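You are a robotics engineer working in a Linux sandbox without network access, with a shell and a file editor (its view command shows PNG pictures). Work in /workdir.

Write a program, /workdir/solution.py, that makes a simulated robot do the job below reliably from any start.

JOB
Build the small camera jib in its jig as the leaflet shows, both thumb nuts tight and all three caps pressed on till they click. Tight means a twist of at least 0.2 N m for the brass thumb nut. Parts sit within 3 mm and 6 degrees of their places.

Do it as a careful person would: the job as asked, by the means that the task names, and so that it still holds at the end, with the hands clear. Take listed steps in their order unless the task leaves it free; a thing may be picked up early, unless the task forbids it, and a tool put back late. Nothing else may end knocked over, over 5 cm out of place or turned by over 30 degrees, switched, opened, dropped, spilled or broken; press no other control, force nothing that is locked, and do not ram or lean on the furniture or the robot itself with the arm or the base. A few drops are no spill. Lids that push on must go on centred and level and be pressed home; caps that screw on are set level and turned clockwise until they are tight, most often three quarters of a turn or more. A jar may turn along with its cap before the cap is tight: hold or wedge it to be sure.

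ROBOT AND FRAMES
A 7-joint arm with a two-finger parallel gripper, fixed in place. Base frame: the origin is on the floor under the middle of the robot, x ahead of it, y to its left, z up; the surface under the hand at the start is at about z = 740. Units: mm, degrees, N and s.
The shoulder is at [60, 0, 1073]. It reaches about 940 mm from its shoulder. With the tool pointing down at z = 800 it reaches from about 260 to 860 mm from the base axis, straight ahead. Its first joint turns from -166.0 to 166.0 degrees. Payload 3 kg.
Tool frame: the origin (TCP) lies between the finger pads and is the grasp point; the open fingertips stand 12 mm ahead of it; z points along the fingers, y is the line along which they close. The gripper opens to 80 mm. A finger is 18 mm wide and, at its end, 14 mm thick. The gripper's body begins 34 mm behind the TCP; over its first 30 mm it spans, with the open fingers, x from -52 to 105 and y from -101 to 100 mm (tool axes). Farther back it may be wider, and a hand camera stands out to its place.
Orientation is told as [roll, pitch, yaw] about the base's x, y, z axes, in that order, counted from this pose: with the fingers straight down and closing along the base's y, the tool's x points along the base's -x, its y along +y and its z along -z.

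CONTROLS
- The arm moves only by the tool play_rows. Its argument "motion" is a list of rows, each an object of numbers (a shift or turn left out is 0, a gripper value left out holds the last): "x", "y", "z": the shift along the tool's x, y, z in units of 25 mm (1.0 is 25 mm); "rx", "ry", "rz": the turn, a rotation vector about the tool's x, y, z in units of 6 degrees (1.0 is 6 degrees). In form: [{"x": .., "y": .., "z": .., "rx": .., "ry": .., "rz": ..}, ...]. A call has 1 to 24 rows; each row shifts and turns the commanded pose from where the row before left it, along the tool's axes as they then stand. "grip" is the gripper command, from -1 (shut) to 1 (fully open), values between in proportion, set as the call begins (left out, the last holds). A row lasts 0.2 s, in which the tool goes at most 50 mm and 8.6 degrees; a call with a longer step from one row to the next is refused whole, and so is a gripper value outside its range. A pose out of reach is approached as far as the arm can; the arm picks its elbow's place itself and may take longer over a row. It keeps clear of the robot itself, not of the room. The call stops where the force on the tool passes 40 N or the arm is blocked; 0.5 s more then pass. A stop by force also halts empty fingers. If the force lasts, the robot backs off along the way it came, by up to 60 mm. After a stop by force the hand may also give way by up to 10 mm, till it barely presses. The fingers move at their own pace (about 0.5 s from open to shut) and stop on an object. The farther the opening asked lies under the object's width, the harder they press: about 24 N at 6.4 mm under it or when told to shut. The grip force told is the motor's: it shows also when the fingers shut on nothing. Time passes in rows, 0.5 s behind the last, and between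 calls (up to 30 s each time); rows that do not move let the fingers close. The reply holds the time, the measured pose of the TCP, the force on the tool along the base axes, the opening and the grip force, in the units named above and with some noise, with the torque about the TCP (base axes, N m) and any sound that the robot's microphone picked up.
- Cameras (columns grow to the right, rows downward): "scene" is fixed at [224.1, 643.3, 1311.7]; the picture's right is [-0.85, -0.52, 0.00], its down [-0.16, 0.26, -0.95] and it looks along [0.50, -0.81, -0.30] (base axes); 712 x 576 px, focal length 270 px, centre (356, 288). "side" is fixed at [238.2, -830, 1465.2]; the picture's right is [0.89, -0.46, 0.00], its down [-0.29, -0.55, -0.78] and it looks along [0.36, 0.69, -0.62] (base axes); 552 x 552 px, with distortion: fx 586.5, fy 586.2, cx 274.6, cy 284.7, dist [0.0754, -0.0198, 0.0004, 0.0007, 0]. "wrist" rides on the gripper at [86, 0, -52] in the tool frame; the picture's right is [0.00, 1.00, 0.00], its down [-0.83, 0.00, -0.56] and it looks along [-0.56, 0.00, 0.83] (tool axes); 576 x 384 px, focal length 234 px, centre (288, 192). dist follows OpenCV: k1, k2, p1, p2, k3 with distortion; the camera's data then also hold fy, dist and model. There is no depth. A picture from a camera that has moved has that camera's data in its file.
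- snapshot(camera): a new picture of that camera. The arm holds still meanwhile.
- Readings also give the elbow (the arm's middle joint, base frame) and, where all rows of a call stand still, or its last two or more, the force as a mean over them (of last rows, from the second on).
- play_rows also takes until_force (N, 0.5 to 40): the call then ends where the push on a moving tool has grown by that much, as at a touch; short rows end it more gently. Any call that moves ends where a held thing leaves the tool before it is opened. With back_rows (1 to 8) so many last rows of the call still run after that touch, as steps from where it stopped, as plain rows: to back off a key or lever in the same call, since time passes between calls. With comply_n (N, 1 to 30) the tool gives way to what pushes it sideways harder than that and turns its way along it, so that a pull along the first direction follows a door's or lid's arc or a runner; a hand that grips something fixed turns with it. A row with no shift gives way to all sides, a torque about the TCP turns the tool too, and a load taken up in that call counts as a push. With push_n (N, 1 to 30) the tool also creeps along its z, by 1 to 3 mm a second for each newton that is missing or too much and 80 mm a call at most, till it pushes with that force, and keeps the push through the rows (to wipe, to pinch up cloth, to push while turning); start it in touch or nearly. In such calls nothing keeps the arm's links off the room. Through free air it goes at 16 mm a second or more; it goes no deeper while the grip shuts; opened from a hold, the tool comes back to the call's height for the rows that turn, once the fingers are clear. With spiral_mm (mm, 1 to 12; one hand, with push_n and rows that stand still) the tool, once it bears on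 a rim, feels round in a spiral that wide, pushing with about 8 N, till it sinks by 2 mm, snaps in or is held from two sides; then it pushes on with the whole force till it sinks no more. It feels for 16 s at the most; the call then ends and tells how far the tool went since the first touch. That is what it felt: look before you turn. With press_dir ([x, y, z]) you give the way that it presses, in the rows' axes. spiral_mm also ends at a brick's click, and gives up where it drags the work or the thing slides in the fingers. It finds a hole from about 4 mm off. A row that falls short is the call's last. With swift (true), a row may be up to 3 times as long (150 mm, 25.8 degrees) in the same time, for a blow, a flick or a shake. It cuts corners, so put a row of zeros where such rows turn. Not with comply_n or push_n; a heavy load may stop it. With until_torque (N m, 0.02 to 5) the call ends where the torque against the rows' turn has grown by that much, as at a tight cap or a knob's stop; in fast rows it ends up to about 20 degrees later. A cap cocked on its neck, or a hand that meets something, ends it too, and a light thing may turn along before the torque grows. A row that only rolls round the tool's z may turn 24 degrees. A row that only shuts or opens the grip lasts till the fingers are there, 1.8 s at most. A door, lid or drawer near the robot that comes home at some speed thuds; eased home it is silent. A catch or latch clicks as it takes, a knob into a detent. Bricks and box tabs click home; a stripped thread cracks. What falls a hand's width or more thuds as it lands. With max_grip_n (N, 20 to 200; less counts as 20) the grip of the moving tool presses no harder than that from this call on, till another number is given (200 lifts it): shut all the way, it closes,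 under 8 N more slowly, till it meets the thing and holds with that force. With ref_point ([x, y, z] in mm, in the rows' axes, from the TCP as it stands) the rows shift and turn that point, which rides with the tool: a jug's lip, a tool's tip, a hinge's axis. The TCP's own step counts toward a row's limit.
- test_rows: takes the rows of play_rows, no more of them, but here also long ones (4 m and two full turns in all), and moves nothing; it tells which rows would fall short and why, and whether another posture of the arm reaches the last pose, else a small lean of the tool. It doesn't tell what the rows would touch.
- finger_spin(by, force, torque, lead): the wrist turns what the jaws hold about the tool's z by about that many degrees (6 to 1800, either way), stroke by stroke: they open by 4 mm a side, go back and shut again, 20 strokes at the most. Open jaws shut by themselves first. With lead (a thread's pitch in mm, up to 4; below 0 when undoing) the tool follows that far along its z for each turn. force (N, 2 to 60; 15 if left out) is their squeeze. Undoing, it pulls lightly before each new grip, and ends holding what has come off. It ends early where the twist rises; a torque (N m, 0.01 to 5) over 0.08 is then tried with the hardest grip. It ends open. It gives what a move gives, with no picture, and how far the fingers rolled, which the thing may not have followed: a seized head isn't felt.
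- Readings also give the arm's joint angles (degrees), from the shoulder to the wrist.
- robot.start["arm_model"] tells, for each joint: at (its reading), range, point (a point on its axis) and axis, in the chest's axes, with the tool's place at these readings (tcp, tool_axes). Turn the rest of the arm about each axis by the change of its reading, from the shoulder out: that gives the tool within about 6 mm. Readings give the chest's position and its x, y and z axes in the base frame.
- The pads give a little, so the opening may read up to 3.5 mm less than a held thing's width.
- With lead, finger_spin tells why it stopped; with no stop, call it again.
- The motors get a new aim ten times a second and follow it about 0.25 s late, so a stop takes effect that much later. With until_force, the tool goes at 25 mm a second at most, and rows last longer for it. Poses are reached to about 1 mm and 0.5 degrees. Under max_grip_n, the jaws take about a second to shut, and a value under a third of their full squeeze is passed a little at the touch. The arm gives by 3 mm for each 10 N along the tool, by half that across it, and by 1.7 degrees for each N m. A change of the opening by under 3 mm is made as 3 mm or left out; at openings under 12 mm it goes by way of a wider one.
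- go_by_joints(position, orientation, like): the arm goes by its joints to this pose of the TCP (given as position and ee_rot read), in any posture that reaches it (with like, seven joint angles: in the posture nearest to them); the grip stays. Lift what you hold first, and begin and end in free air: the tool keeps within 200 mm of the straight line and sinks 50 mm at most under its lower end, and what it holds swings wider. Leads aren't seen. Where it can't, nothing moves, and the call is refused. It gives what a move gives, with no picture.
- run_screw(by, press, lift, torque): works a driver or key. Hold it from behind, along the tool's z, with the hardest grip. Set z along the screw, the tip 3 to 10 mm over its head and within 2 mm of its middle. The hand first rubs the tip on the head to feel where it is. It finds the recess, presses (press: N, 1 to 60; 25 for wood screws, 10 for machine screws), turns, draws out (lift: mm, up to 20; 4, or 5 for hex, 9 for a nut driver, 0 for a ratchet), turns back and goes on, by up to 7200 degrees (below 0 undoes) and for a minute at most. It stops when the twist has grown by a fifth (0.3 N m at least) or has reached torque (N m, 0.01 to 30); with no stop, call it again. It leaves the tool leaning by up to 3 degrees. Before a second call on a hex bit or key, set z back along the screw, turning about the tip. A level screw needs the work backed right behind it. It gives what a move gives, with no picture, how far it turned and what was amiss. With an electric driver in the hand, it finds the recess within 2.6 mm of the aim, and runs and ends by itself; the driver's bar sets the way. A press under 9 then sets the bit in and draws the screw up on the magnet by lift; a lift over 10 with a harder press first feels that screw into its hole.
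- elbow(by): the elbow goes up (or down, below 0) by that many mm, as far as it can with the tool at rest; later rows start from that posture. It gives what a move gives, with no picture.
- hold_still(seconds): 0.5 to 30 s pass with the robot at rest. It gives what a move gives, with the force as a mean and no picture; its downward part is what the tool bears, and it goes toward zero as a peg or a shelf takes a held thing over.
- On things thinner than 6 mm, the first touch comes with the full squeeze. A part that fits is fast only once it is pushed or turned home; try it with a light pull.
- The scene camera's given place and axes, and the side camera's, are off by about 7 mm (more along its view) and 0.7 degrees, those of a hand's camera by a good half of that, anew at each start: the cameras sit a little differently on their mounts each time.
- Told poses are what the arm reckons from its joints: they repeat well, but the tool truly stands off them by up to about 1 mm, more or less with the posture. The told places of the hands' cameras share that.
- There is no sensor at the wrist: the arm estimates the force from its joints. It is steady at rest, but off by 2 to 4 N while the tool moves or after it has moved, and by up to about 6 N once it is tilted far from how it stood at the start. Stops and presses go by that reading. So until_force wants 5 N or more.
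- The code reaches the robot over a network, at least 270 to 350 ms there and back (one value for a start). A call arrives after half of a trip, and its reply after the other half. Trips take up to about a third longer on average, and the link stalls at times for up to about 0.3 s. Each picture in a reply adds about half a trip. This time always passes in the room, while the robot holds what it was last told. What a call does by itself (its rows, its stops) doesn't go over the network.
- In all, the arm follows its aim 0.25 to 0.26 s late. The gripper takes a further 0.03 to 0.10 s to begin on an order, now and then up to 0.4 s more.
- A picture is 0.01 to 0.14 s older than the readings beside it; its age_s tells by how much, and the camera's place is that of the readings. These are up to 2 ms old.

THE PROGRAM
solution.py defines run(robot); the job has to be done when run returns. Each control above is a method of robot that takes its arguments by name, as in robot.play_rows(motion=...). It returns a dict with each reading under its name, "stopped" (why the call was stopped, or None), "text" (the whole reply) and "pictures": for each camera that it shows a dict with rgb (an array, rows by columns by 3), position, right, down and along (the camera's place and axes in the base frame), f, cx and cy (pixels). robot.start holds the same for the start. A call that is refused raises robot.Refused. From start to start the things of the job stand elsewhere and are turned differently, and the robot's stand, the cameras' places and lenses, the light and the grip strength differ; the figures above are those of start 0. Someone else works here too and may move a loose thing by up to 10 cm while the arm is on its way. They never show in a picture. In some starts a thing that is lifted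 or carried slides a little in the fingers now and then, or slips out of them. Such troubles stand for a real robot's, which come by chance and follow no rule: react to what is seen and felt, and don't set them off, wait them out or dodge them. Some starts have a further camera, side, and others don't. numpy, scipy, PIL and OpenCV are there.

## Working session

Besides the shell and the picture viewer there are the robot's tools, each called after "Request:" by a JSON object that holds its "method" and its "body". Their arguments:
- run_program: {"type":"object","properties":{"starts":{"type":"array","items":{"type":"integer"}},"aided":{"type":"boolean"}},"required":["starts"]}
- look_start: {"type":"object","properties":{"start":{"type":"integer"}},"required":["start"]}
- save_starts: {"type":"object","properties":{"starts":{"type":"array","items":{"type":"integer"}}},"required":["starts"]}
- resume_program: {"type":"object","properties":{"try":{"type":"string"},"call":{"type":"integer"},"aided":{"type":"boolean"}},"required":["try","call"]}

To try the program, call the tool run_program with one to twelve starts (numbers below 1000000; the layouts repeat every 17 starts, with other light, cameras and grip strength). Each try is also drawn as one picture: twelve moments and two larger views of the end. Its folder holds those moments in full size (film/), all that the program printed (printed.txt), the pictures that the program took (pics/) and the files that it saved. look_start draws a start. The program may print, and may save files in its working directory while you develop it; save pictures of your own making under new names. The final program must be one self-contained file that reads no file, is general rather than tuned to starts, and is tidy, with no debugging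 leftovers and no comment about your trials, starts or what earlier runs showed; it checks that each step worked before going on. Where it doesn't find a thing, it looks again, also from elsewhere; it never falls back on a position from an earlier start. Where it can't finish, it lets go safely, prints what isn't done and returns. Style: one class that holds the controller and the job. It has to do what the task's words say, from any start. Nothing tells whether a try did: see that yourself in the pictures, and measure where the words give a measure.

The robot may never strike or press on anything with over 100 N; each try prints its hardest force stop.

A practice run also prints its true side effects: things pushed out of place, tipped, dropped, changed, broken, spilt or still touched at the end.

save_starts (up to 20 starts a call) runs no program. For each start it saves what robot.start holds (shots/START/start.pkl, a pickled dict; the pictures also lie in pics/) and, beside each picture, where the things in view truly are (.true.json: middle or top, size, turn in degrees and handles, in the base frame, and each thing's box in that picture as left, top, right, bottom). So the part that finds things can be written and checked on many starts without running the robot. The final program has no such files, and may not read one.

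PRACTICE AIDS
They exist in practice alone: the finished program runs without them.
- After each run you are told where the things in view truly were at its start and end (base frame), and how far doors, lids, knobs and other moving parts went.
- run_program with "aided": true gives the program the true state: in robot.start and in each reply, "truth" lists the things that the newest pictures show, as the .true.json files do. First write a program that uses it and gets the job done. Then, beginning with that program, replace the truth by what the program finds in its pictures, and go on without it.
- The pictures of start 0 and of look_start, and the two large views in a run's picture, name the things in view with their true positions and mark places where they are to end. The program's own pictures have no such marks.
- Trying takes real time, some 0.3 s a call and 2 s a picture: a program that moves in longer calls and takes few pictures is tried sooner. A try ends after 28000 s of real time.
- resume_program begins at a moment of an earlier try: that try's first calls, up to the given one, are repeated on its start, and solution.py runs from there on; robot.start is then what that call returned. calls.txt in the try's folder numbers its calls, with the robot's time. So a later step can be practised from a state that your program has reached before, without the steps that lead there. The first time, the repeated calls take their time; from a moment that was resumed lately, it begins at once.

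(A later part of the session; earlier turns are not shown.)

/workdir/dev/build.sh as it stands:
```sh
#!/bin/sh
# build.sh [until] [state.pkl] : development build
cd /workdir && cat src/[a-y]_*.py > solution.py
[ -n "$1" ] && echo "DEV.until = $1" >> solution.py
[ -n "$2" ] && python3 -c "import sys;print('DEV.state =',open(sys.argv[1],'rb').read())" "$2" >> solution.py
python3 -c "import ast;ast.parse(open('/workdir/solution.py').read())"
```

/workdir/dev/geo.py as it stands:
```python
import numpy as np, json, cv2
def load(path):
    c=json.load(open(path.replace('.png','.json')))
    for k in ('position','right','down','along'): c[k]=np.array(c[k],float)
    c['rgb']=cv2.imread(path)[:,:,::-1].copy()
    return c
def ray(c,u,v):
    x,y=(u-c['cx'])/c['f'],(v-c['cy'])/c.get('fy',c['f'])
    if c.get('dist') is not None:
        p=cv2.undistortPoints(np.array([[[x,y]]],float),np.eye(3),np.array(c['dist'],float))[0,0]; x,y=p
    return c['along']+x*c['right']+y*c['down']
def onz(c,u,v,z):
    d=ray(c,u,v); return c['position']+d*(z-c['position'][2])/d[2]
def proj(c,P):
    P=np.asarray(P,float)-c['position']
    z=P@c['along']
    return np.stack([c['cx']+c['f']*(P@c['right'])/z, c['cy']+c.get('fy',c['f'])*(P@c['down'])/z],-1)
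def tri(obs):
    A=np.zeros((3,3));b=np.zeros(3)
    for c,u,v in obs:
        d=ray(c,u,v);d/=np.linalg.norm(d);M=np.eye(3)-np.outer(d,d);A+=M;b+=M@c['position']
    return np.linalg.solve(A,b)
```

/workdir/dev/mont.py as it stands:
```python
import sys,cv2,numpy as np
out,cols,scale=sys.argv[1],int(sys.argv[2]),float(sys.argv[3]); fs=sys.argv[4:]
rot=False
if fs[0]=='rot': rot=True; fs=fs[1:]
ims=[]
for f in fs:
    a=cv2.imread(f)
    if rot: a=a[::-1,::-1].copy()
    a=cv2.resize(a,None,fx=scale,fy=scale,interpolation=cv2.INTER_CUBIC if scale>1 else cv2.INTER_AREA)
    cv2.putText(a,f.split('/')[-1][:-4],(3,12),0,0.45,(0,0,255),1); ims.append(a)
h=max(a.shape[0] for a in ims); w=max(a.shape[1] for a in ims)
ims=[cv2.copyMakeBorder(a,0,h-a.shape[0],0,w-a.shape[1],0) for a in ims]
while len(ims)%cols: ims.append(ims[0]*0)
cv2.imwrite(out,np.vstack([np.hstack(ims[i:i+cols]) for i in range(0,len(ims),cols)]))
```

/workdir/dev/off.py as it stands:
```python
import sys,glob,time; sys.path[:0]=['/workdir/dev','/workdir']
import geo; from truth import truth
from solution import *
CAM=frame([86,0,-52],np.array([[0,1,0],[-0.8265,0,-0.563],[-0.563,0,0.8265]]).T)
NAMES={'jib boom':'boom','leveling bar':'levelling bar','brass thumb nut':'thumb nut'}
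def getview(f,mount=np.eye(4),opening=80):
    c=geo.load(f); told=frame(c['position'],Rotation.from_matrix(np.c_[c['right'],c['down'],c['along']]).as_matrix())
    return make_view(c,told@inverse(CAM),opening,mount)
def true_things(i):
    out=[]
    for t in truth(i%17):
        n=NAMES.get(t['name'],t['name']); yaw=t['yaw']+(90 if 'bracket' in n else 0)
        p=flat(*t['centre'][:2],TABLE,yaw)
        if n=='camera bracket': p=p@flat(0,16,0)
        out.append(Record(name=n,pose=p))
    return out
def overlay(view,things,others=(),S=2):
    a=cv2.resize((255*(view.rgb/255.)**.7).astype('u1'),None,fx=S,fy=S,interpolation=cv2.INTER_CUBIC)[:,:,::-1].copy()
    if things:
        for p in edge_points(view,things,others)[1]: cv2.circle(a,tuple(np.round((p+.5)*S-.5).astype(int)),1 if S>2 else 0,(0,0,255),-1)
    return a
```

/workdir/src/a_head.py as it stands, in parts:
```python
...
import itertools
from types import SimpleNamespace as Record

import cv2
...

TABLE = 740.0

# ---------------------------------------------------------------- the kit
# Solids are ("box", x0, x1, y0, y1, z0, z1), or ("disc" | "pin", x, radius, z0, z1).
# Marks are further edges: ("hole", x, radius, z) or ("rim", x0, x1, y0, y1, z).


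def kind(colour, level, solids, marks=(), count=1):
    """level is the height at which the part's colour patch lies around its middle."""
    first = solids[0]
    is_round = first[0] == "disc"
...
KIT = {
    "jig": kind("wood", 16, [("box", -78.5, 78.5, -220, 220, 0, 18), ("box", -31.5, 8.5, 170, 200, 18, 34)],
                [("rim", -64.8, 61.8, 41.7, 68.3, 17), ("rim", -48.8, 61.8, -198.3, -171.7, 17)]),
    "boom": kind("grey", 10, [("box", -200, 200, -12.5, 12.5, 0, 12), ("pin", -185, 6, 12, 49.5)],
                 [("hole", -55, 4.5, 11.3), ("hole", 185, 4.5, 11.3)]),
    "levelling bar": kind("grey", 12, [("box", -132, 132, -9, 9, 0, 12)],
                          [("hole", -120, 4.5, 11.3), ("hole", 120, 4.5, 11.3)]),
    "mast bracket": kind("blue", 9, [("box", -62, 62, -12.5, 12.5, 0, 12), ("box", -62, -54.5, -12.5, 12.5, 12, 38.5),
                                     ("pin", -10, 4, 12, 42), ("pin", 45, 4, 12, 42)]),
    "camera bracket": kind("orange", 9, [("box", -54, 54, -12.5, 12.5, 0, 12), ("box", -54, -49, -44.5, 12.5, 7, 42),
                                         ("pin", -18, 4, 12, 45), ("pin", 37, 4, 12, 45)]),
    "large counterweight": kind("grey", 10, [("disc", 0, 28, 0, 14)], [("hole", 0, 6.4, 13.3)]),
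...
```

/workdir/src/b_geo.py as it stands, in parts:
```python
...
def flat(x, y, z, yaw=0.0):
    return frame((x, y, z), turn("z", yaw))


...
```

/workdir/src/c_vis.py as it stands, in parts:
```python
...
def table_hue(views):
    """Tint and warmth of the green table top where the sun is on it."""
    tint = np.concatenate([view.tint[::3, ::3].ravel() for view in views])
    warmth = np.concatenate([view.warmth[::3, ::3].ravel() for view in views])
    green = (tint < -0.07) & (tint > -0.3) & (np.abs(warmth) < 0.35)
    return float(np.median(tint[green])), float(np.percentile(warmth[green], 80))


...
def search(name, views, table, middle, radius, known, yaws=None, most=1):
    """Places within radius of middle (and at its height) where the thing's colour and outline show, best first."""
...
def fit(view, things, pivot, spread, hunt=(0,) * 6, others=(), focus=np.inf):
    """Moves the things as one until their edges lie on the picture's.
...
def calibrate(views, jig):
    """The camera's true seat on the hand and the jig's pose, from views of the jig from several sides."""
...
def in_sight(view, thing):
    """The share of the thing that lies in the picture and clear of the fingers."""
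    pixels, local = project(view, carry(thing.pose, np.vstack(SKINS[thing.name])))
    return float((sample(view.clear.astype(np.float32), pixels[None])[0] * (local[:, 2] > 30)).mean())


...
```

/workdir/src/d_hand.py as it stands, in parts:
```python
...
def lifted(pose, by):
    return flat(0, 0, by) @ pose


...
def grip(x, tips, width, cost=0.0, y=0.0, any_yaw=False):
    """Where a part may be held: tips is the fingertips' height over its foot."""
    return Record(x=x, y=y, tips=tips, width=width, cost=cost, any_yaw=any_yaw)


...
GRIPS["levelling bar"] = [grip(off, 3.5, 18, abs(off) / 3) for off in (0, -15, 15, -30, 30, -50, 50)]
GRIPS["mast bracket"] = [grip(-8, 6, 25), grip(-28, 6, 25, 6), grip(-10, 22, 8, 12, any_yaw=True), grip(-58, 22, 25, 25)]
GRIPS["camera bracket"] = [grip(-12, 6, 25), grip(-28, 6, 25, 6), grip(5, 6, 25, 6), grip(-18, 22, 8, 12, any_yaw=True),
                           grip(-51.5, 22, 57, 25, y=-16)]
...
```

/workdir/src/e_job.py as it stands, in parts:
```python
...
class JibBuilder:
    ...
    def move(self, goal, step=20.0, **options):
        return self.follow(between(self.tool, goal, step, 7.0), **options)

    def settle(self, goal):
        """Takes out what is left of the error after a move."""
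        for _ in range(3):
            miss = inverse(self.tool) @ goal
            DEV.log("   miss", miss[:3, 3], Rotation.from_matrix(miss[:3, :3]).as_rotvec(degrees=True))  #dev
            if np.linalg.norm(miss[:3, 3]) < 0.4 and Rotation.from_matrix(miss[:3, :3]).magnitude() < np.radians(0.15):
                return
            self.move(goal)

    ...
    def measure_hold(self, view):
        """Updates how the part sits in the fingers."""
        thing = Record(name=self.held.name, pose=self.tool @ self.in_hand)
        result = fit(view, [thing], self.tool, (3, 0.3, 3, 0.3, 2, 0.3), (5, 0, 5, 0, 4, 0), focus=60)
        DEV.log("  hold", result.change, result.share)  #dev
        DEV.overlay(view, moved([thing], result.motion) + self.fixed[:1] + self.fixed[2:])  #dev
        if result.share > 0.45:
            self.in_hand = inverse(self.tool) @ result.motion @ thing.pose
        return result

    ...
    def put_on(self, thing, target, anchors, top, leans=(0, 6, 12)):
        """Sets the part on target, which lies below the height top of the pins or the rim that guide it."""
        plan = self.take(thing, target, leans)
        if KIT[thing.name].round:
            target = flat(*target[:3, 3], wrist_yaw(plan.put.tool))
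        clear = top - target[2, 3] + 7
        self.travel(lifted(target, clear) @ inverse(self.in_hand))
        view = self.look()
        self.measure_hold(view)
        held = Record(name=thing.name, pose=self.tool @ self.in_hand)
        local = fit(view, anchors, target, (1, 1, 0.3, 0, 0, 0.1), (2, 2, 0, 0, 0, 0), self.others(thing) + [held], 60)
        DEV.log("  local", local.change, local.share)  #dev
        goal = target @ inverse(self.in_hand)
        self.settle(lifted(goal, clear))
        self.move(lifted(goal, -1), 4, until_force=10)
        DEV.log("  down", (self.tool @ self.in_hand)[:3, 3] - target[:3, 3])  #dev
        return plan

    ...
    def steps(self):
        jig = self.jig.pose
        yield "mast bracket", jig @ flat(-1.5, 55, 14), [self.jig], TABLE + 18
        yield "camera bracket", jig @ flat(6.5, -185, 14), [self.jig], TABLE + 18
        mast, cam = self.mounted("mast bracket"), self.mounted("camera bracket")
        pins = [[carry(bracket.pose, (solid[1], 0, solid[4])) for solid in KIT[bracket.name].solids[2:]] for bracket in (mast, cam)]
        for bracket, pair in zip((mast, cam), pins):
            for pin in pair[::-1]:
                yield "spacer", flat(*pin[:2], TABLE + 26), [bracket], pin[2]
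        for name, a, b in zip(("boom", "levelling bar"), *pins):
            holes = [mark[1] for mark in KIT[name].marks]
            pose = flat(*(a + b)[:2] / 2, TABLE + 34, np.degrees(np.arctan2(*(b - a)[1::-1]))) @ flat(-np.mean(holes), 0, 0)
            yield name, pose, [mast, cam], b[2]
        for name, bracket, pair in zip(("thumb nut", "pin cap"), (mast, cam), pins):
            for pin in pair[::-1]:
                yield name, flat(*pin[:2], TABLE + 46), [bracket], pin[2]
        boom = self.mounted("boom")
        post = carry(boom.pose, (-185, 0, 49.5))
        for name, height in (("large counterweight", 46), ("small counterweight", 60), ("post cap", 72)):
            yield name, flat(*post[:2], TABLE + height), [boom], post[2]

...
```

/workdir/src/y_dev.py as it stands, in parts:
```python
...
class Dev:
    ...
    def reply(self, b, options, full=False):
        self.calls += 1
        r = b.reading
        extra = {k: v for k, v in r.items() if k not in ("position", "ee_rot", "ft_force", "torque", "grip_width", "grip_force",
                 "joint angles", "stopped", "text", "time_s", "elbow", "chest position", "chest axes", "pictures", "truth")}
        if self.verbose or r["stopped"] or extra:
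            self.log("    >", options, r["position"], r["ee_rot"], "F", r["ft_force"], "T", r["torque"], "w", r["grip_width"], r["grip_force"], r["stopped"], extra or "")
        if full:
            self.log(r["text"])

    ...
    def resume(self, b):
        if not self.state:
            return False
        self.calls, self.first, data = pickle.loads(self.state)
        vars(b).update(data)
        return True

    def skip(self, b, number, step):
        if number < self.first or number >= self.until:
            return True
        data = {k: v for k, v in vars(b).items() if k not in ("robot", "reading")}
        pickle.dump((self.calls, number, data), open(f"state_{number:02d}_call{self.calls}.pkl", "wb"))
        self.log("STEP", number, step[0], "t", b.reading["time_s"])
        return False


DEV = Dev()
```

View /tmp/m1.png

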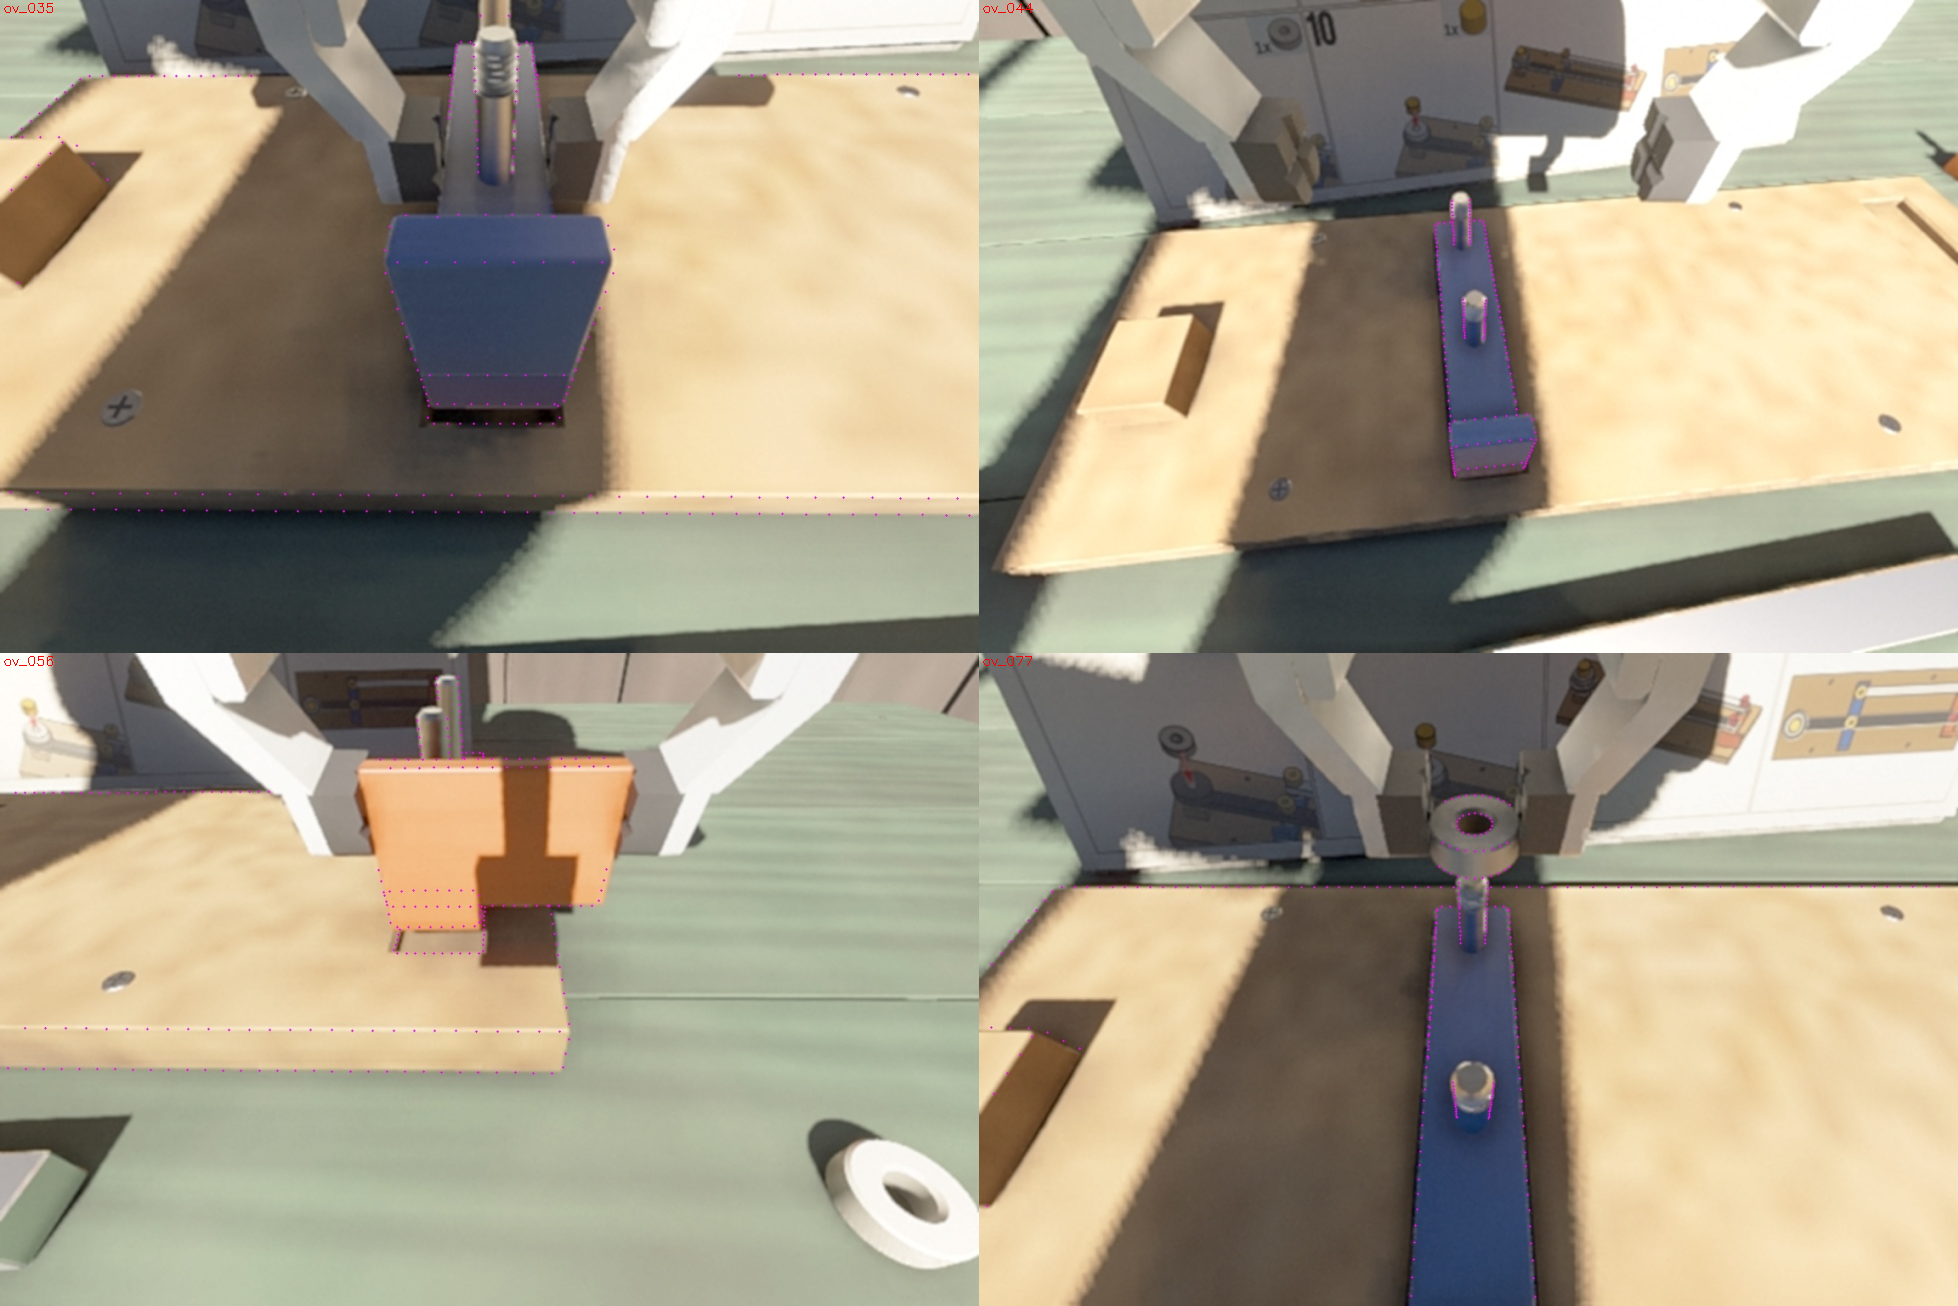

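```bash
cd /workdir && cat > /tmp/t3.py <<'E'
import sys; sys.path.insert(0,'/workdir/dev')
from off import *
import pickle
np.set_printoptions(precision=2,suppress=True,linewidth=200)
allr={}
runs=[(i,f'006_start{i}') for i in range(1,10)]+[(0,'007_start0')]
for i,run in runs:
    fs=sorted(glob.glob(f'/workdir/runs/{run}/pics/*wrist.png'))[1:12]
    V=[getview(f) for f in fs]; tb=table_hue(V[:6])
    jig=search('jig',V[:6],tb,(750,-130,TABLE),60,[],(-6,6))[0]
    c=calibrate(V[6:]+[V[4]],jig)
    V=[getview(f,c.mount) for f in fs]
    T=true_things(i); J=Record(name='jig',pose=c.pose)
    A=[];b=[]
    for t in T:
        if not KIT[t.name].round: continue
        for v in V:
            e=v.pose[:3,3]; d=t.pose[:3,3]+(0,0,KIT[t.name].height/2)-e
            if in_sight(v,t)<0.999 or np.linalg.norm(d)>380: continue
            r=fit(v,[t],flat(*t.pose[:3,3]),(4,4,0,0,0,0),(3,3,0,0,0,0),[J]+[o for o in T if o is not t])
            if r.share<0.65: continue
            k=d[:2]/-d[2]
            A+=[[1,0,k[0]],[0,1,k[1]]]; b+=list(r.change[:2])
            allr.setdefault(t.name,[]).append((k@r.change[:2],k@k))
    A=np.array(A);b=np.array(b); x=np.linalg.lstsq(A,b,rcond=None)[0]
    print(i,'jig',c.pose[:2,3],'n',len(b)//2,'xy bias, z bias',x,'rms',np.std(b-A@x).round(2),'mount',c.mount[:3,3])
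for n,l in allr.items(): l=np.array(l); print(n,len(l),(l[:,0].sum()/l[:,1].sum()).round(2))
E
python3 /tmp/t3.py
```

```text
1 jig [ 749.99 -129.56] n 19 xy bias, z bias [-0.38  0.65  0.1 ] rms 0.4 mount [ 2.66 -1.65  8.43]
2 jig [ 750.85 -129.83] n 17 xy bias, z bias [ 0.4  -0.28 -0.22] rms 0.49 mount [ 2.71 -1.44  1.57]
3 jig [ 751.99 -131.05] n 22 xy bias, z bias [ 1.35 -1.44 -0.2 ] rms 0.63 mount [ 4.18  2.05 -2.95]
4 jig [ 749.34 -130.13] n 21 xy bias, z bias [-1.17  0.14  0.4 ] rms 0.52 mount [-1.42 -2.24  4.66]
5 jig [ 750.97 -130.58] n 16 xy bias, z bias [ 0.53 -0.4   0.3 ] rms 0.5 mount [ 1.83 -2.96  5.38]
6 jig [ 749.8  -130.03] n 16 xy bias, z bias [-0.47 -0.41  0.38] rms 0.55 mount [0.84 1.32 2.68]
7 jig [ 749.53 -130.02] n 15 xy bias, z bias [-0.67  0.04 -0.3 ] rms 0.46 mount [-2.96  2.49  1.84]
8 jig [ 749.62 -129.93] n 17 xy bias, z bias [-0.51 -0.12  0.13] rms 0.33 mount [-0.21  1.44  2.44]
9 jig [ 750.76 -129.42] n 22 xy bias, z bias [0.8  0.53 0.19] rms 0.38 mount [1.12 0.13 7.52]
0 jig [ 751.22 -130.5 ] n 16 xy bias, z bias [ 0.64 -0.57  0.03] rms 0.47 mount [0.79 1.57 1.93]
thumb nut 27 0.29
large counterweight 19 -0.14
pin cap 22 -0.07
post cap 19 -0.58
small counterweight 17 -0.83
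spacer 77 0.37
```

```bash
cd /workdir && python3 - <<'E'
p='src/a_head.py'; s=open(p).read()
s=s.replace('''[("box", -62, 62, -12.5, 12.5, 0, 12), ("box", -62, -54.5, -12.5, 12.5, 12, 38.5),
                                     ("pin", -10, 4, 12, 42), ("pin", 45, 4, 12, 42)]''','''[("box", -62, 62, -12.5, 12.5, 0, 14), ("box", -62, -54.5, -12.5, 12.5, 14, 39),
                                     ("pin", -10, 4, 14, 42), ("pin", 45, 4, 14, 42)]''')
s=s.replace('''[("box", -54, 54, -12.5, 12.5, 0, 12), ("box", -54, -49, -44.5, 12.5, 7, 42),
                                         ("pin", -18, 4, 12, 45), ("pin", 37, 4, 12, 45)]''','''[("box", -54, 54, -12.5, 12.5, 0, 14), ("box", -54, -49, -44.5, 12.5, 8, 43),
                                         ("pin", -18, 4, 14, 45), ("pin", 37, 4, 14, 45)]''')
s=s.replace('from types import SimpleNamespace as Record\n','')
s=s.replace('''TABLE = 740.0
''','''TABLE = 740.0


class Record:
    """A bundle of named values."""

    def __init__(self, **values):
        vars(self).update(values)

''')
open(p,'w').write(s)
p='src/d_hand.py'; s=open(p).read()
s=s.replace('grip(-8, 6, 25), grip(-28, 6, 25, 6)','grip(-8, 7, 25), grip(-28, 7, 25, 6)').replace('grip(-12, 6, 25), grip(-28, 6, 25, 6), grip(5, 6, 25, 6)','grip(-12, 7, 25), grip(-28, 7, 25, 6), grip(5, 7, 25, 6)')
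open(p,'w').write(s)
p='src/e_job.py'; s=open(p).read()
s=s.replace('55, 14)','55, 12)').replace('-185, 14)','-185, 12)')
s=s.replace('(3, 0.3, 3, 0.3, 2, 0.3), (5, 0, 5, 0, 4, 0)','(3, 0.3, 0.05, 0.3, 2, 0.3), (5, 0, 0, 0, 4, 0)')
s=s.replace('''        for _ in range(3):
            miss =''','''        for _ in range(2):
            miss =''').replace('< 0.4 and','< 0.8 and').replace('np.radians(0.15)','np.radians(0.3)')
s=s.replace('self.move(lifted(goal, -1), 4, until_force=10)','self.move(lifted(goal, -2), 4, until_force=10)')
open(p,'w').write(s)
p='src/y_dev.py'; s=open(p).read()
s=s.replace('"pictures", "truth")}','"pictures", "truth", "mean force") and "joints allow" not in k}')
s=s.replace('''        self.calls, self.first, data = pickle.loads(self.state)
''','''        import io

        class U(pickle.Unpickler):
            def persistent_load(self, pid):
                return Record
        self.calls, self.first, data = U(io.BytesIO(self.state)).load()
''').replace('''        pickle.dump((self.calls, number, data), open(f"state_{number:02d}_call{self.calls}.pkl", "wb"))
''','''
        class P(pickle.Pickler):
            def persistent_id(self, obj):
                return "Record" if obj is Record else None
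        with open(f"state_{number:02d}_call{self.calls}.pkl", "wb") as f:
            P(f, 4).dump((self.calls, number, data))
''')
open(p,'w').write(s)
E
dev/build.sh && python3 -c "
import solution,io,pickle
from solution import *
class B: pass
b=B(); b.reading={'time_s':0}; b.x=[Record(a=1)]
import os; os.chdir('/tmp')
DEV.skip(b,0,['x']); DEV.state=open('state_00_call0.pkl','rb').read(); c=B(); DEV.resume(c); print(vars(c.x[0]))"
```

```text
[0] STEP 0 x t 0
{'a': 1}
```

Request:
{"method": "run_program", "body": {"starts": [0]}}

```text
start 0: the program crashed; ended at 261 s after 149 calls; force stops 0; side effects: none; picture: runs/008_start0/film.png
truly, at the start (base frame, mm): mast bracket middle [795.0, 184.0, 761.0], turned -88.0 degrees; camera bracket middle [801.0, -435.0, 763.0], turned -87.0 degrees; spacer middle [460.0, -314.0, 744.0], turned -64.0 degrees; spacer middle [521.0, -427.0, 744.0], turned -110.0 degrees; spacer middle [557.0, -381.0, 744.0], turned -95.0 degrees; spacer middle [640.0, -414.0, 744.0], turned -101.0 degrees; jib boom middle [543.0, -129.0, 765.0], turned -96.0 degrees; leveling bar middle [629.0, -110.0, 746.0], turned -87.0 degrees; large counterweight middle [551.0, 124.0, 747.0], turned -94.0 degrees; small counterweight middle [594.0, 259.0, 746.0], turned -59.0 degrees; brass thumb nut middle [683.0, 128.0, 748.0], turned -122.0 degrees; pin cap middle [697.0, -553.0, 747.0], turned -111.0 degrees; brass thumb nut middle [751.0, 278.0, 748.0], turned -114.0 degrees; pin cap middle [700.0, -512.0, 747.0], turned -103.0 degrees; post cap middle [703.0, 258.0, 748.0], turned -93.0 degrees
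truly, at the end (base frame, mm): mast bracket middle [748.0, -75.0, 773.0], turned -90.0 degrees; camera bracket middle [756.0, -331.0, 775.0], turned -90.0 degrees; spacer middle [793.0, -315.0, 770.0], turned -35.0 degrees; spacer middle [738.0, -315.0, 770.0], turned -65.0 degrees; spacer middle [738.0, -75.0, 770.0], turned -65.0 degrees; spacer middle [793.0, -75.0, 770.0], turned -86.0 degrees; jib boom middle [739.0, -129.0, 799.0], turned -90.0 degrees; leveling bar middle [629.0, -110.0, 746.0], turned -87.0 degrees; large counterweight middle [551.0, 124.0, 747.0], turned -94.0 degrees; small counterweight middle [594.0, 259.0, 746.0], turned -59.0 degrees; brass thumb nut middle [683.0, 128.0, 748.0], turned -122.0 degrees; pin cap middle [697.0, -553.0, 747.0], turned -111.0 degrees; brass thumb nut middle [751.0, 278.0, 748.0], turned -114.0 degrees; pin cap middle [700.0, -512.0, 747.0], turned -103.0 degrees; post cap middle [703.0, 258.0, 748.0], turned -93.0 degrees; leaflet middle [968.0, -99.0, 873.0], turned -85.0 degrees
0.13, 0.21, 0.23] w 40.5 0.0 None 
[136]    miss [ 0.23 -0.06 -0.3 ] [-0.2   0.1  -0.15]
[137]     > {'until_force': 10} [545.4, -115.7, 754.8] [0.2, 0.2, -96.0] F [-1.1, 1.6, -0.4] T [-0.1, 0.0, 0.14] w 40.5 0.1 None 
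[138]     > {'grip': -1.0} [545.2, -115.6, 754.7] [0.2, 0.3, -96.0] F [-1.6, 0.3, 0.3] T [-0.19, 0.08, 0.08] w 24.8 23.9 None 
[139]     > {} [738.5, -115.2, 818.7] [0.2, -0.2, -90.0] F [0.7, 1.4, -1.4] T [-0.21, 0.22, 0.08] w 24.8 23.8 None 
[140]   hold [ 0.29  0.3  -0.   -0.02 -3.62  0.03] 0.29
[140]   local [ 0.01  0.77  0.08  0.   -0.    0.03] 0.55
[140]    miss [-0.56 -0.05  0.08] [ 0.2   0.2  -0.03]
[141]     > {'until_force': 10} [739.0, -115.5, 788.7] [0.0, 0.1, -90.0] F [-1.0, 1.0, 3.0] T [0.05, 0.13, 0.14] w 24.8 24.3 None 
[141]   down [0.55 0.29 0.05]
[142]     > {'grip': -0.17500000000000004} [739.0, -115.4, 788.9] [0.0, 0.1, -90.0] F [0.3, 0.9, -1.0] T [-0.17, 0.24, 0.12] w 32.7 0.1 None 
[143]     > {} [738.7, -115.9, 825.8] [0.0, 0.1, -90.0] F [-0.3, 1.6, 0.1] T [-0.19, 0.2, 0.0] w 32.7 0.1 None 
[144]     > {'grip': 1.0} [738.8, -116.1, 825.8] [0.0, 0.1, -90.0] F [-0.9, 0.9, -0.2] T [-0.13, 0.13, -0.03] w 79.7 0.1 None 
[145]     > {} [691.0, -121.0, 928.6] [-0.3, -0.1, -10.4] F [0.7, -0.7, -0.5] T [0.03, 0.15, 0.04] w 79.7 0.1 None 
[146]   check boom [-0.53  1.33  0.28  1.39  0.04 -0.02] 0.83
[146] STEP 7 levelling bar t 256.2
[147]     > {'grip': 1.0} [690.6, -121.0, 928.1] [-0.3, -0.1, -10.6] F [1.0, 0.1, -1.5] T [-0.1, 0.22, 0.09] w 79.7 0.0 None 
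[148]     > {} [597.1, -111.4, 868.3] [0.1, 0.5, 3.1] F [-0.6, -0.6, 0.0] T [0.15, -0.02, 0.09] w 79.7 0.0 None 
[149]   seen levelling bar [ 630.13 -110.22  740.  ] -86.64 0.68 was [ 629.32 -110.63  740.  ]
Traceback (most recent call last):
  File "solution.py", line 962, in run
    JibBuilder(robot).build()
    ~~~~~~~~~~~~~~~~~~~~~~~^^
  File "solution.py", line 958, in build
    self.mount_part(*step)
    ~~~~~~~~~~~~~~~^^^^^^^
  File "solution.py", line 917, in mount_part
    plan = self.put_on(thing, target, anchors, top)
  File "solution.py", line 885, in put_on
    plan = self.take(thing, target, leans)
  File "solution.py", line 879, in take
    raise Trouble(f"the {thing.name} cannot be gripped")
<run_path>.Trouble: the levelling bar cannot be gripped
```

```bash
cd /workdir && grep -E 'STEP|pick|hold|local|down|check|until' runs/008_start0/printed.txt | cut -c1-190; python3 dev/mont.py /tmp/m1.png 2 0.85 runs/008_start0/ov_{140,146}.jpg; ls runs/008_start0/state*
```

```text
[23] STEP 0 mast bracket t 40.8
[26]   pick mast bracket {'x': -10, 'y': 0.0, 'tips': 22, 'width': 8, 'cost': 12, 'any_yaw': True} lean 0 yaw 2.0 0.13 open 24 cost 6.74
[31]     > {'until_force': 10} [786.2, 184.0, 773.8] [-0.1, -0.1, 2.0] F [1.1, 0.4, 0.1] T [-0.1, 0.15, 0.35] w 24.3 0.0 None 
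[34]   hold [-0.68  0.01  0.   -0.06  1.72 -0.16] 0.73
[34]   local [ 0.24  0.11  0.16 -0.   -0.    0.01] 0.77
[37]     > {'until_force': 10} [738.7, -75.3, 787.7] [0.1, -1.7, -0.2] F [0.8, 1.8, -0.5] T [-0.17, 0.24, 0.09] w 7.6 24.1 stopped in row 4: the force on the tool changed by as much as was a
[37]   down [-0.37  0.34  1.58]
[42]   check mast bracket [-1.14  0.16  1.57  0.32  0.71 -0.21] 0.92
[42] STEP 1 camera bracket t 85.1
[45]   pick camera bracket {'x': -51.5, 'y': -16, 'tips': 22, 'width': 57, 'cost': 25, 'any_yaw': False} lean 12 yaw 3.19 0.13 open 73 cost 28.69
[49]     > {'until_force': 10} [751.3, -437.9, 775.7] [-0.3, -12.1, 3.4] F [-1.0, 0.4, -0.8] T [-0.13, 0.03, -0.07] w 72.6 0.0 None 
[52]   hold [ 1.57  0.03  0.01 -0.09 -3.02 -0.13] 0.72
[52]   local [ 0.46  0.26 -0.06 -0.    0.   -0.01] 0.62
[55]     > {'until_force': 10} [707.0, -332.2, 792.4] [-0.1, -9.5, 0.2] F [-3.4, 0.1, 0.1] T [-0.02, 0.12, 0.16] w 57.5 23.8 stopped in row 4: the force on the tool changed by as much as was
[55]   down [-0.93 -0.36  4.98]
[60]   check camera bracket [-1.56  0.34  1.02 -0.07  0.48 -0.05] 0.83
[60] STEP 2 spacer t 113.0
[63]   pick spacer {'x': 0, 'y': 0.0, 'tips': 1.8, 'width': 22, 'cost': 0.0, 'any_yaw': True} lean 0 yaw -15.0 0.0 open 38 cost 1.15
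[68]     > {'until_force': 10} [641.8, -415.2, 753.3] [0.1, 0.1, -15.1] F [-0.7, 0.9, 0.2] T [-0.3, 0.07, 0.21] w 37.5 0.0 None 
[71]   hold [-0.22 -0.52  0.    0.05  1.7  -0.  ] 1.0
[71]   local [ 0.12 -0.5   0.38  0.    0.   -0.02] 0.92
[74]     > {'until_force': 10} [793.8, -74.5, 779.2] [0.0, -1.7, -0.2] F [-0.5, -0.1, 3.4] T [0.06, 0.18, 0.17] w 21.1 24.1 None 
[74]   down [0.27 0.43 0.  ]
[79]   check spacer [-0.28  0.55  1.7   0.12 -0.26  0.  ] 0.89
[79] STEP 3 spacer t 142.8
[82]   pick spacer {'x': 0, 'y': 0.0, 'tips': 1.8, 'width': 22, 'cost': 0.0, 'any_yaw': True} lean 0 yaw -30.0 -0.0 open 38 cost 0.31
[85]     > {'until_force': 10} [557.5, -381.1, 754.5] [-0.1, 0.1, -30.1] F [-0.4, 0.3, -1.2] T [0.0, 0.0, 0.16] w 38.1 0.0 None 
[88]   hold [-1.73  0.14  0.   -0.03  1.26 -0.  ] 0.92
[88]   local [ 0.45 -0.3   0.28  0.    0.    0.05] 0.9
[91]     > {'until_force': 10} [737.6, -75.5, 780.0] [0.1, -1.5, -0.1] F [3.2, -0.9, 2.5] T [-0.04, 0.06, 0.13] w 20.8 23.8 None 
[91]   down [ 1.29  0.05 -0.05]
[96]   check spacer [-1.   -0.33  1.35 -0.05 -0.13 -0.  ] 0.85
[96] STEP 4 spacer t 170.7
[99]   pick spacer {'x': 0, 'y': 0.0, 'tips': 1.8, 'width': 22, 'cost': 0.0, 'any_yaw': True} lean 6 yaw -45.0 -0.0 open 38 cost 4.4
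[102]     > {'until_force': 10} [460.9, -314.3, 754.7] [-0.1, -5.9, -45.0] F [-0.2, 0.1, -0.4] T [-0.11, 0.16, 0.07] w 38.3 0.1 None 
[105]   hold [ 4.44 -0.08  0.    0.02 -1.44 -0.  ] 0.61
[105]   local [ 0.41 -0.28 -0.15 -0.    0.    0.05] 0.91
[107]     > {'until_force': 10} [797.1, -315.4, 814.6] [-0.1, -4.7, 0.0] F [-1.0, 0.7, -0.2] T [-0.18, -0.02, 0.08] w 20.8 23.7 stopped in row 4: the force on the tool changed by as much as 
[107]   down [-0.47 -0.37 33.44]
[112]   check spacer [ 1.02 -0.8  -0.06 -0.13  0.16 -0.  ] 0.73
[112] STEP 5 spacer t 196.3
[115]   pick spacer {'x': 0, 'y': 0.0, 'tips': 1.8, 'width': 22, 'cost': 0.0, 'any_yaw': True} lean 0 yaw -45.0 0.0 open 38 cost 1.2
[120]     > {'until_force': 10} [521.5, -426.7, 753.8] [0.0, 0.0, -44.9] F [0.3, 2.2, 0.5] T [-0.41, 0.14, 0.13] w 38.3 0.0 None 
[123]   hold [-0.51  0.32  0.   -0.04  1.81 -0.  ] 0.75
[123]   local [ 0.97 -0.09 -0.   -0.    0.    0.03] 0.81
[126]     > {'until_force': 10} [738.0, -315.5, 780.1] [-0.2, -1.8, 0.2] F [-0.2, 2.1, 3.1] T [-0.11, 0.32, 0.14] w 20.8 23.8 None 
[126]   down [0.41 0.   0.11]
[131]   check spacer [ 0.67 -0.92 -0.48 -0.28  0.22 -0.  ] 0.83
[131] STEP 6 boom t 225.3
[134]   pick boom {'x': -15, 'y': 0.0, 'tips': 3, 'width': 25, 'cost': 0.0, 'any_yaw': False} lean 0 yaw -95.85 -89.97 open 41 cost 4.36
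[137]     > {'until_force': 10} [545.4, -115.7, 754.8] [0.2, 0.2, -96.0] F [-1.1, 1.6, -0.4] T [-0.1, 0.0, 0.14] w 40.5 0.1 None 
[140]   hold [ 0.29  0.3  -0.   -0.02 -3.62  0.03] 0.29
[140]   local [ 0.01  0.77  0.08  0.   -0.    0.03] 0.55
[141]     > {'until_force': 10} [739.0, -115.5, 788.7] [0.0, 0.1, -90.0] F [-1.0, 1.0, 3.0] T [0.05, 0.13, 0.14] w 24.8 24.3 None 
[141]   down [0.55 0.29 0.05]
[146]   check boom [-0.53  1.33  0.28  1.39  0.04 -0.02] 0.83
[146] STEP 7 levelling bar t 256.2
runs/008_start0/state_00_call23.pkl
runs/008_start0/state_01_call42.pkl
runs/008_start0/state_02_call60.pkl
runs/008_start0/state_03_call79.pkl
runs/008_start0/state_04_call96.pkl
runs/008_start0/state_05_call112.pkl
runs/008_start0/state_06_call131.pkl
runs/008_start0/state_07_call146.pkl
```

View /tmp/m1.png

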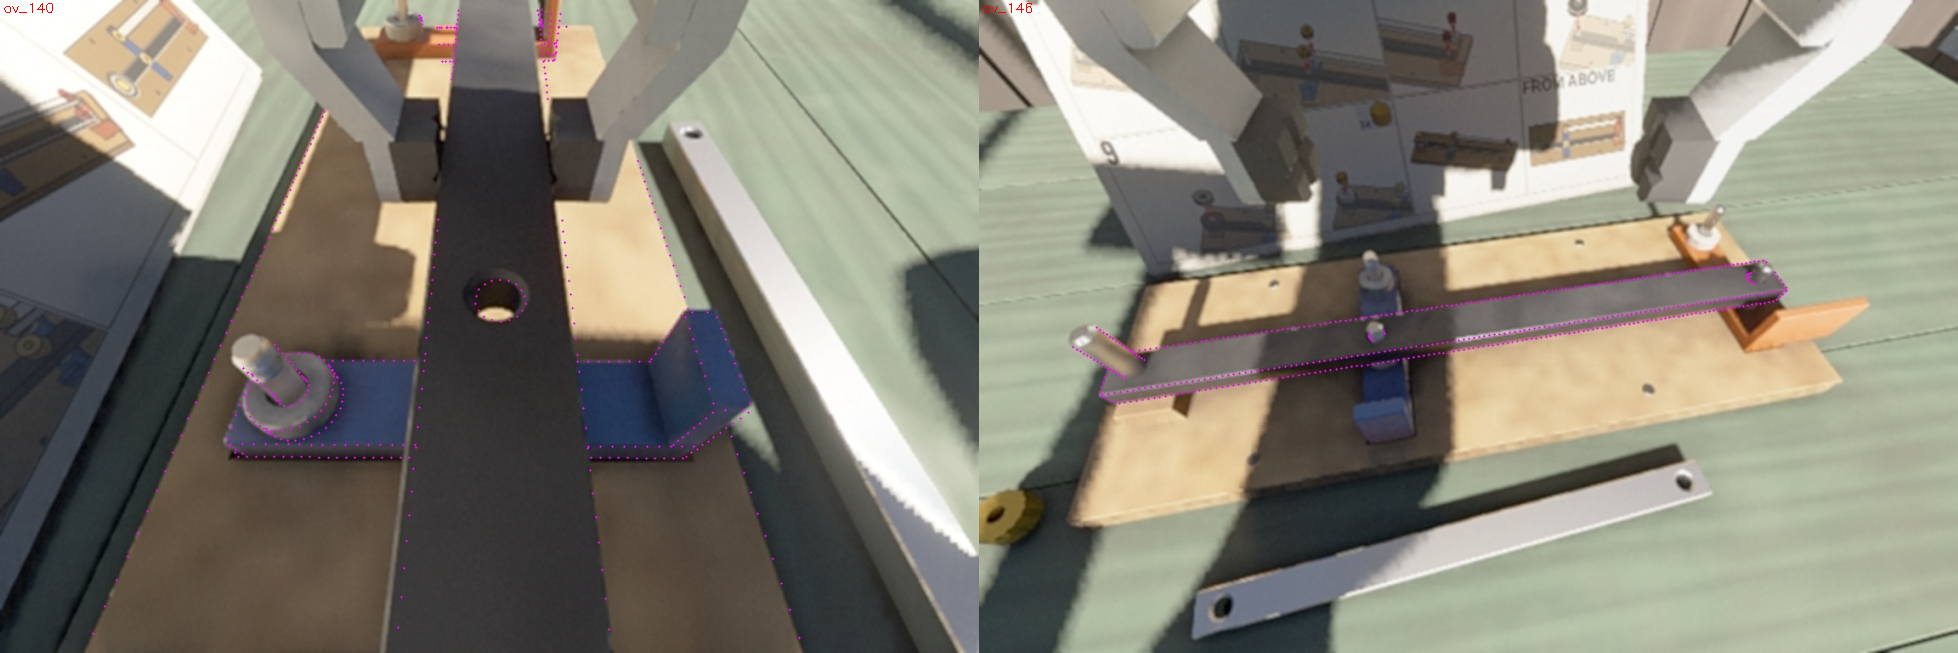

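```bash
cd /workdir && python3 - <<'E'
import cv2,numpy as np
ims=[]
for n in ('071','088','105','123'):
    a=cv2.imread(f'runs/008_start0/ov_{n}.jpg')[110:330,440:720]
    b=cv2.imread(f'runs/008_start0/pics/{n}_wrist.png')[::-1,::-1][55:165,220:360]
    b=cv2.resize((255*(b/255.)**.7).astype('u1'),None,fx=3.4,fy=3.4,interpolation=cv2.INTER_CUBIC)
    a=cv2.resize(a,b.shape[1::-1],interpolation=cv2.INTER_CUBIC)
    ims.append(np.vstack([b,a]))
cv2.imwrite('/tmp/m1.png',np.hstack(ims))
E
```

```text
[ WARN:0@0.014] global loadsave.cpp:275 findDecoder imread_('runs/008_start0/pics/071_wrist.png'): can't open/read file: check file path/integrity
Traceback (most recent call last):
  File "<stdin>", line 5, in <module>
TypeError: 'NoneType' object is not subscriptable
```

View /tmp/m1.png

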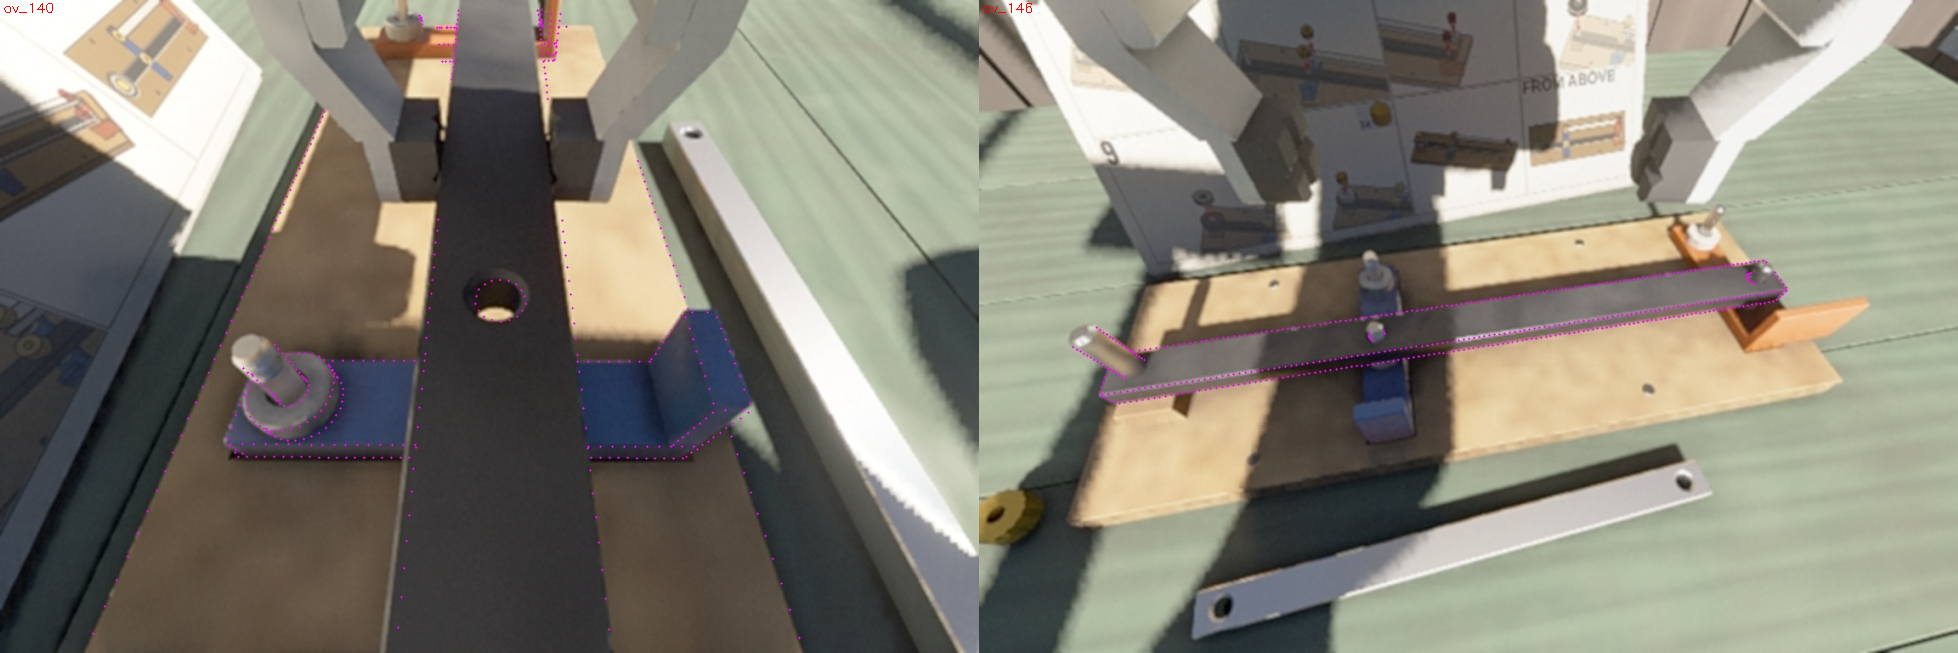

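```bash
cd /workdir && ls runs/008_start0/pics/*wrist.png | xargs -n1 basename | tr '\n' ' '; tail -5 runs/008_start0/calls.txt; grep -c snapshot runs/008_start0/calls.txt; grep -E '^(7[0-9]|8[0-9]) ' runs/008_start0/calls.txt | tr '\n' ';'
```

```text
000_wrist.png 003_wrist.png 006_wrist.png 008_wrist.png 011_wrist.png 013_wrist.png 016_wrist.png 018_wrist.png 021_wrist.png 023_wrist.png 026_wrist.png 028_wrist.png 032_wrist.png 042_wrist.png 052_wrist.png 056_wrist.png 065_wrist.png 075_wrist.png 079_wrist.png 089_wrist.png 098_wrist.png 102_wrist.png 109_wrist.png 118_wrist.png 122_wrist.png 129_wrist.png 136_wrist.png 140_wrist.png 149_wrist.png 158_wrist.png 161_wrist.png 168_wrist.png 175_wrist.png 178_wrist.png 145 256.2 s play_rows
146 256.6 s snapshot
147 257.8 s play_rows
148 260.1 s play_rows
149 260.5 s snapshot
33
70 131.6 s play_rows;71 131.9 s snapshot;72 133.2 s play_rows;73 134.2 s play_rows;74 137.0 s play_rows;75 138.3 s play_rows;76 139.7 s play_rows;77 141.2 s play_rows;78 142.8 s play_rows;79 143.2 s snapshot;80 144.4 s play_rows;81 147.9 s play_rows;82 148.3 s snapshot;83 150.8 s play_rows;84 152.6 s play_rows;85 154.5 s play_rows;86 155.7 s play_rows;87 159.3 s play_rows;88 159.6 s snapshot;89 160.8 s play_rows;
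```

```bash
cd /workdir && python3 - <<'E'
import cv2,numpy as np,glob
run='runs/008_start0'
calls=[int(l.split()[0]) for l in open(run+'/calls.txt') if 'snapshot' in l]
pics=dict(zip(calls,sorted(glob.glob(run+'/pics/*wrist.png'))[1:]))
ims=[]
for n in (71,88,105,123):
    a=cv2.imread(f'{run}/ov_{n:03d}.jpg')[110:330,440:720]
    b=cv2.imread(pics[n])[::-1,::-1][55:165,220:360]
    b=cv2.resize((255*(b/255.)**.7).astype('u1'),None,fx=3.4,fy=3.4,interpolation=cv2.INTER_CUBIC)
    a=cv2.resize(a,b.shape[1::-1],interpolation=cv2.INTER_CUBIC)
    ims.append(np.vstack([b,a]))
cv2.imwrite('/tmp/m2.png',np.hstack(ims))
E
```

```text
(no output)
```

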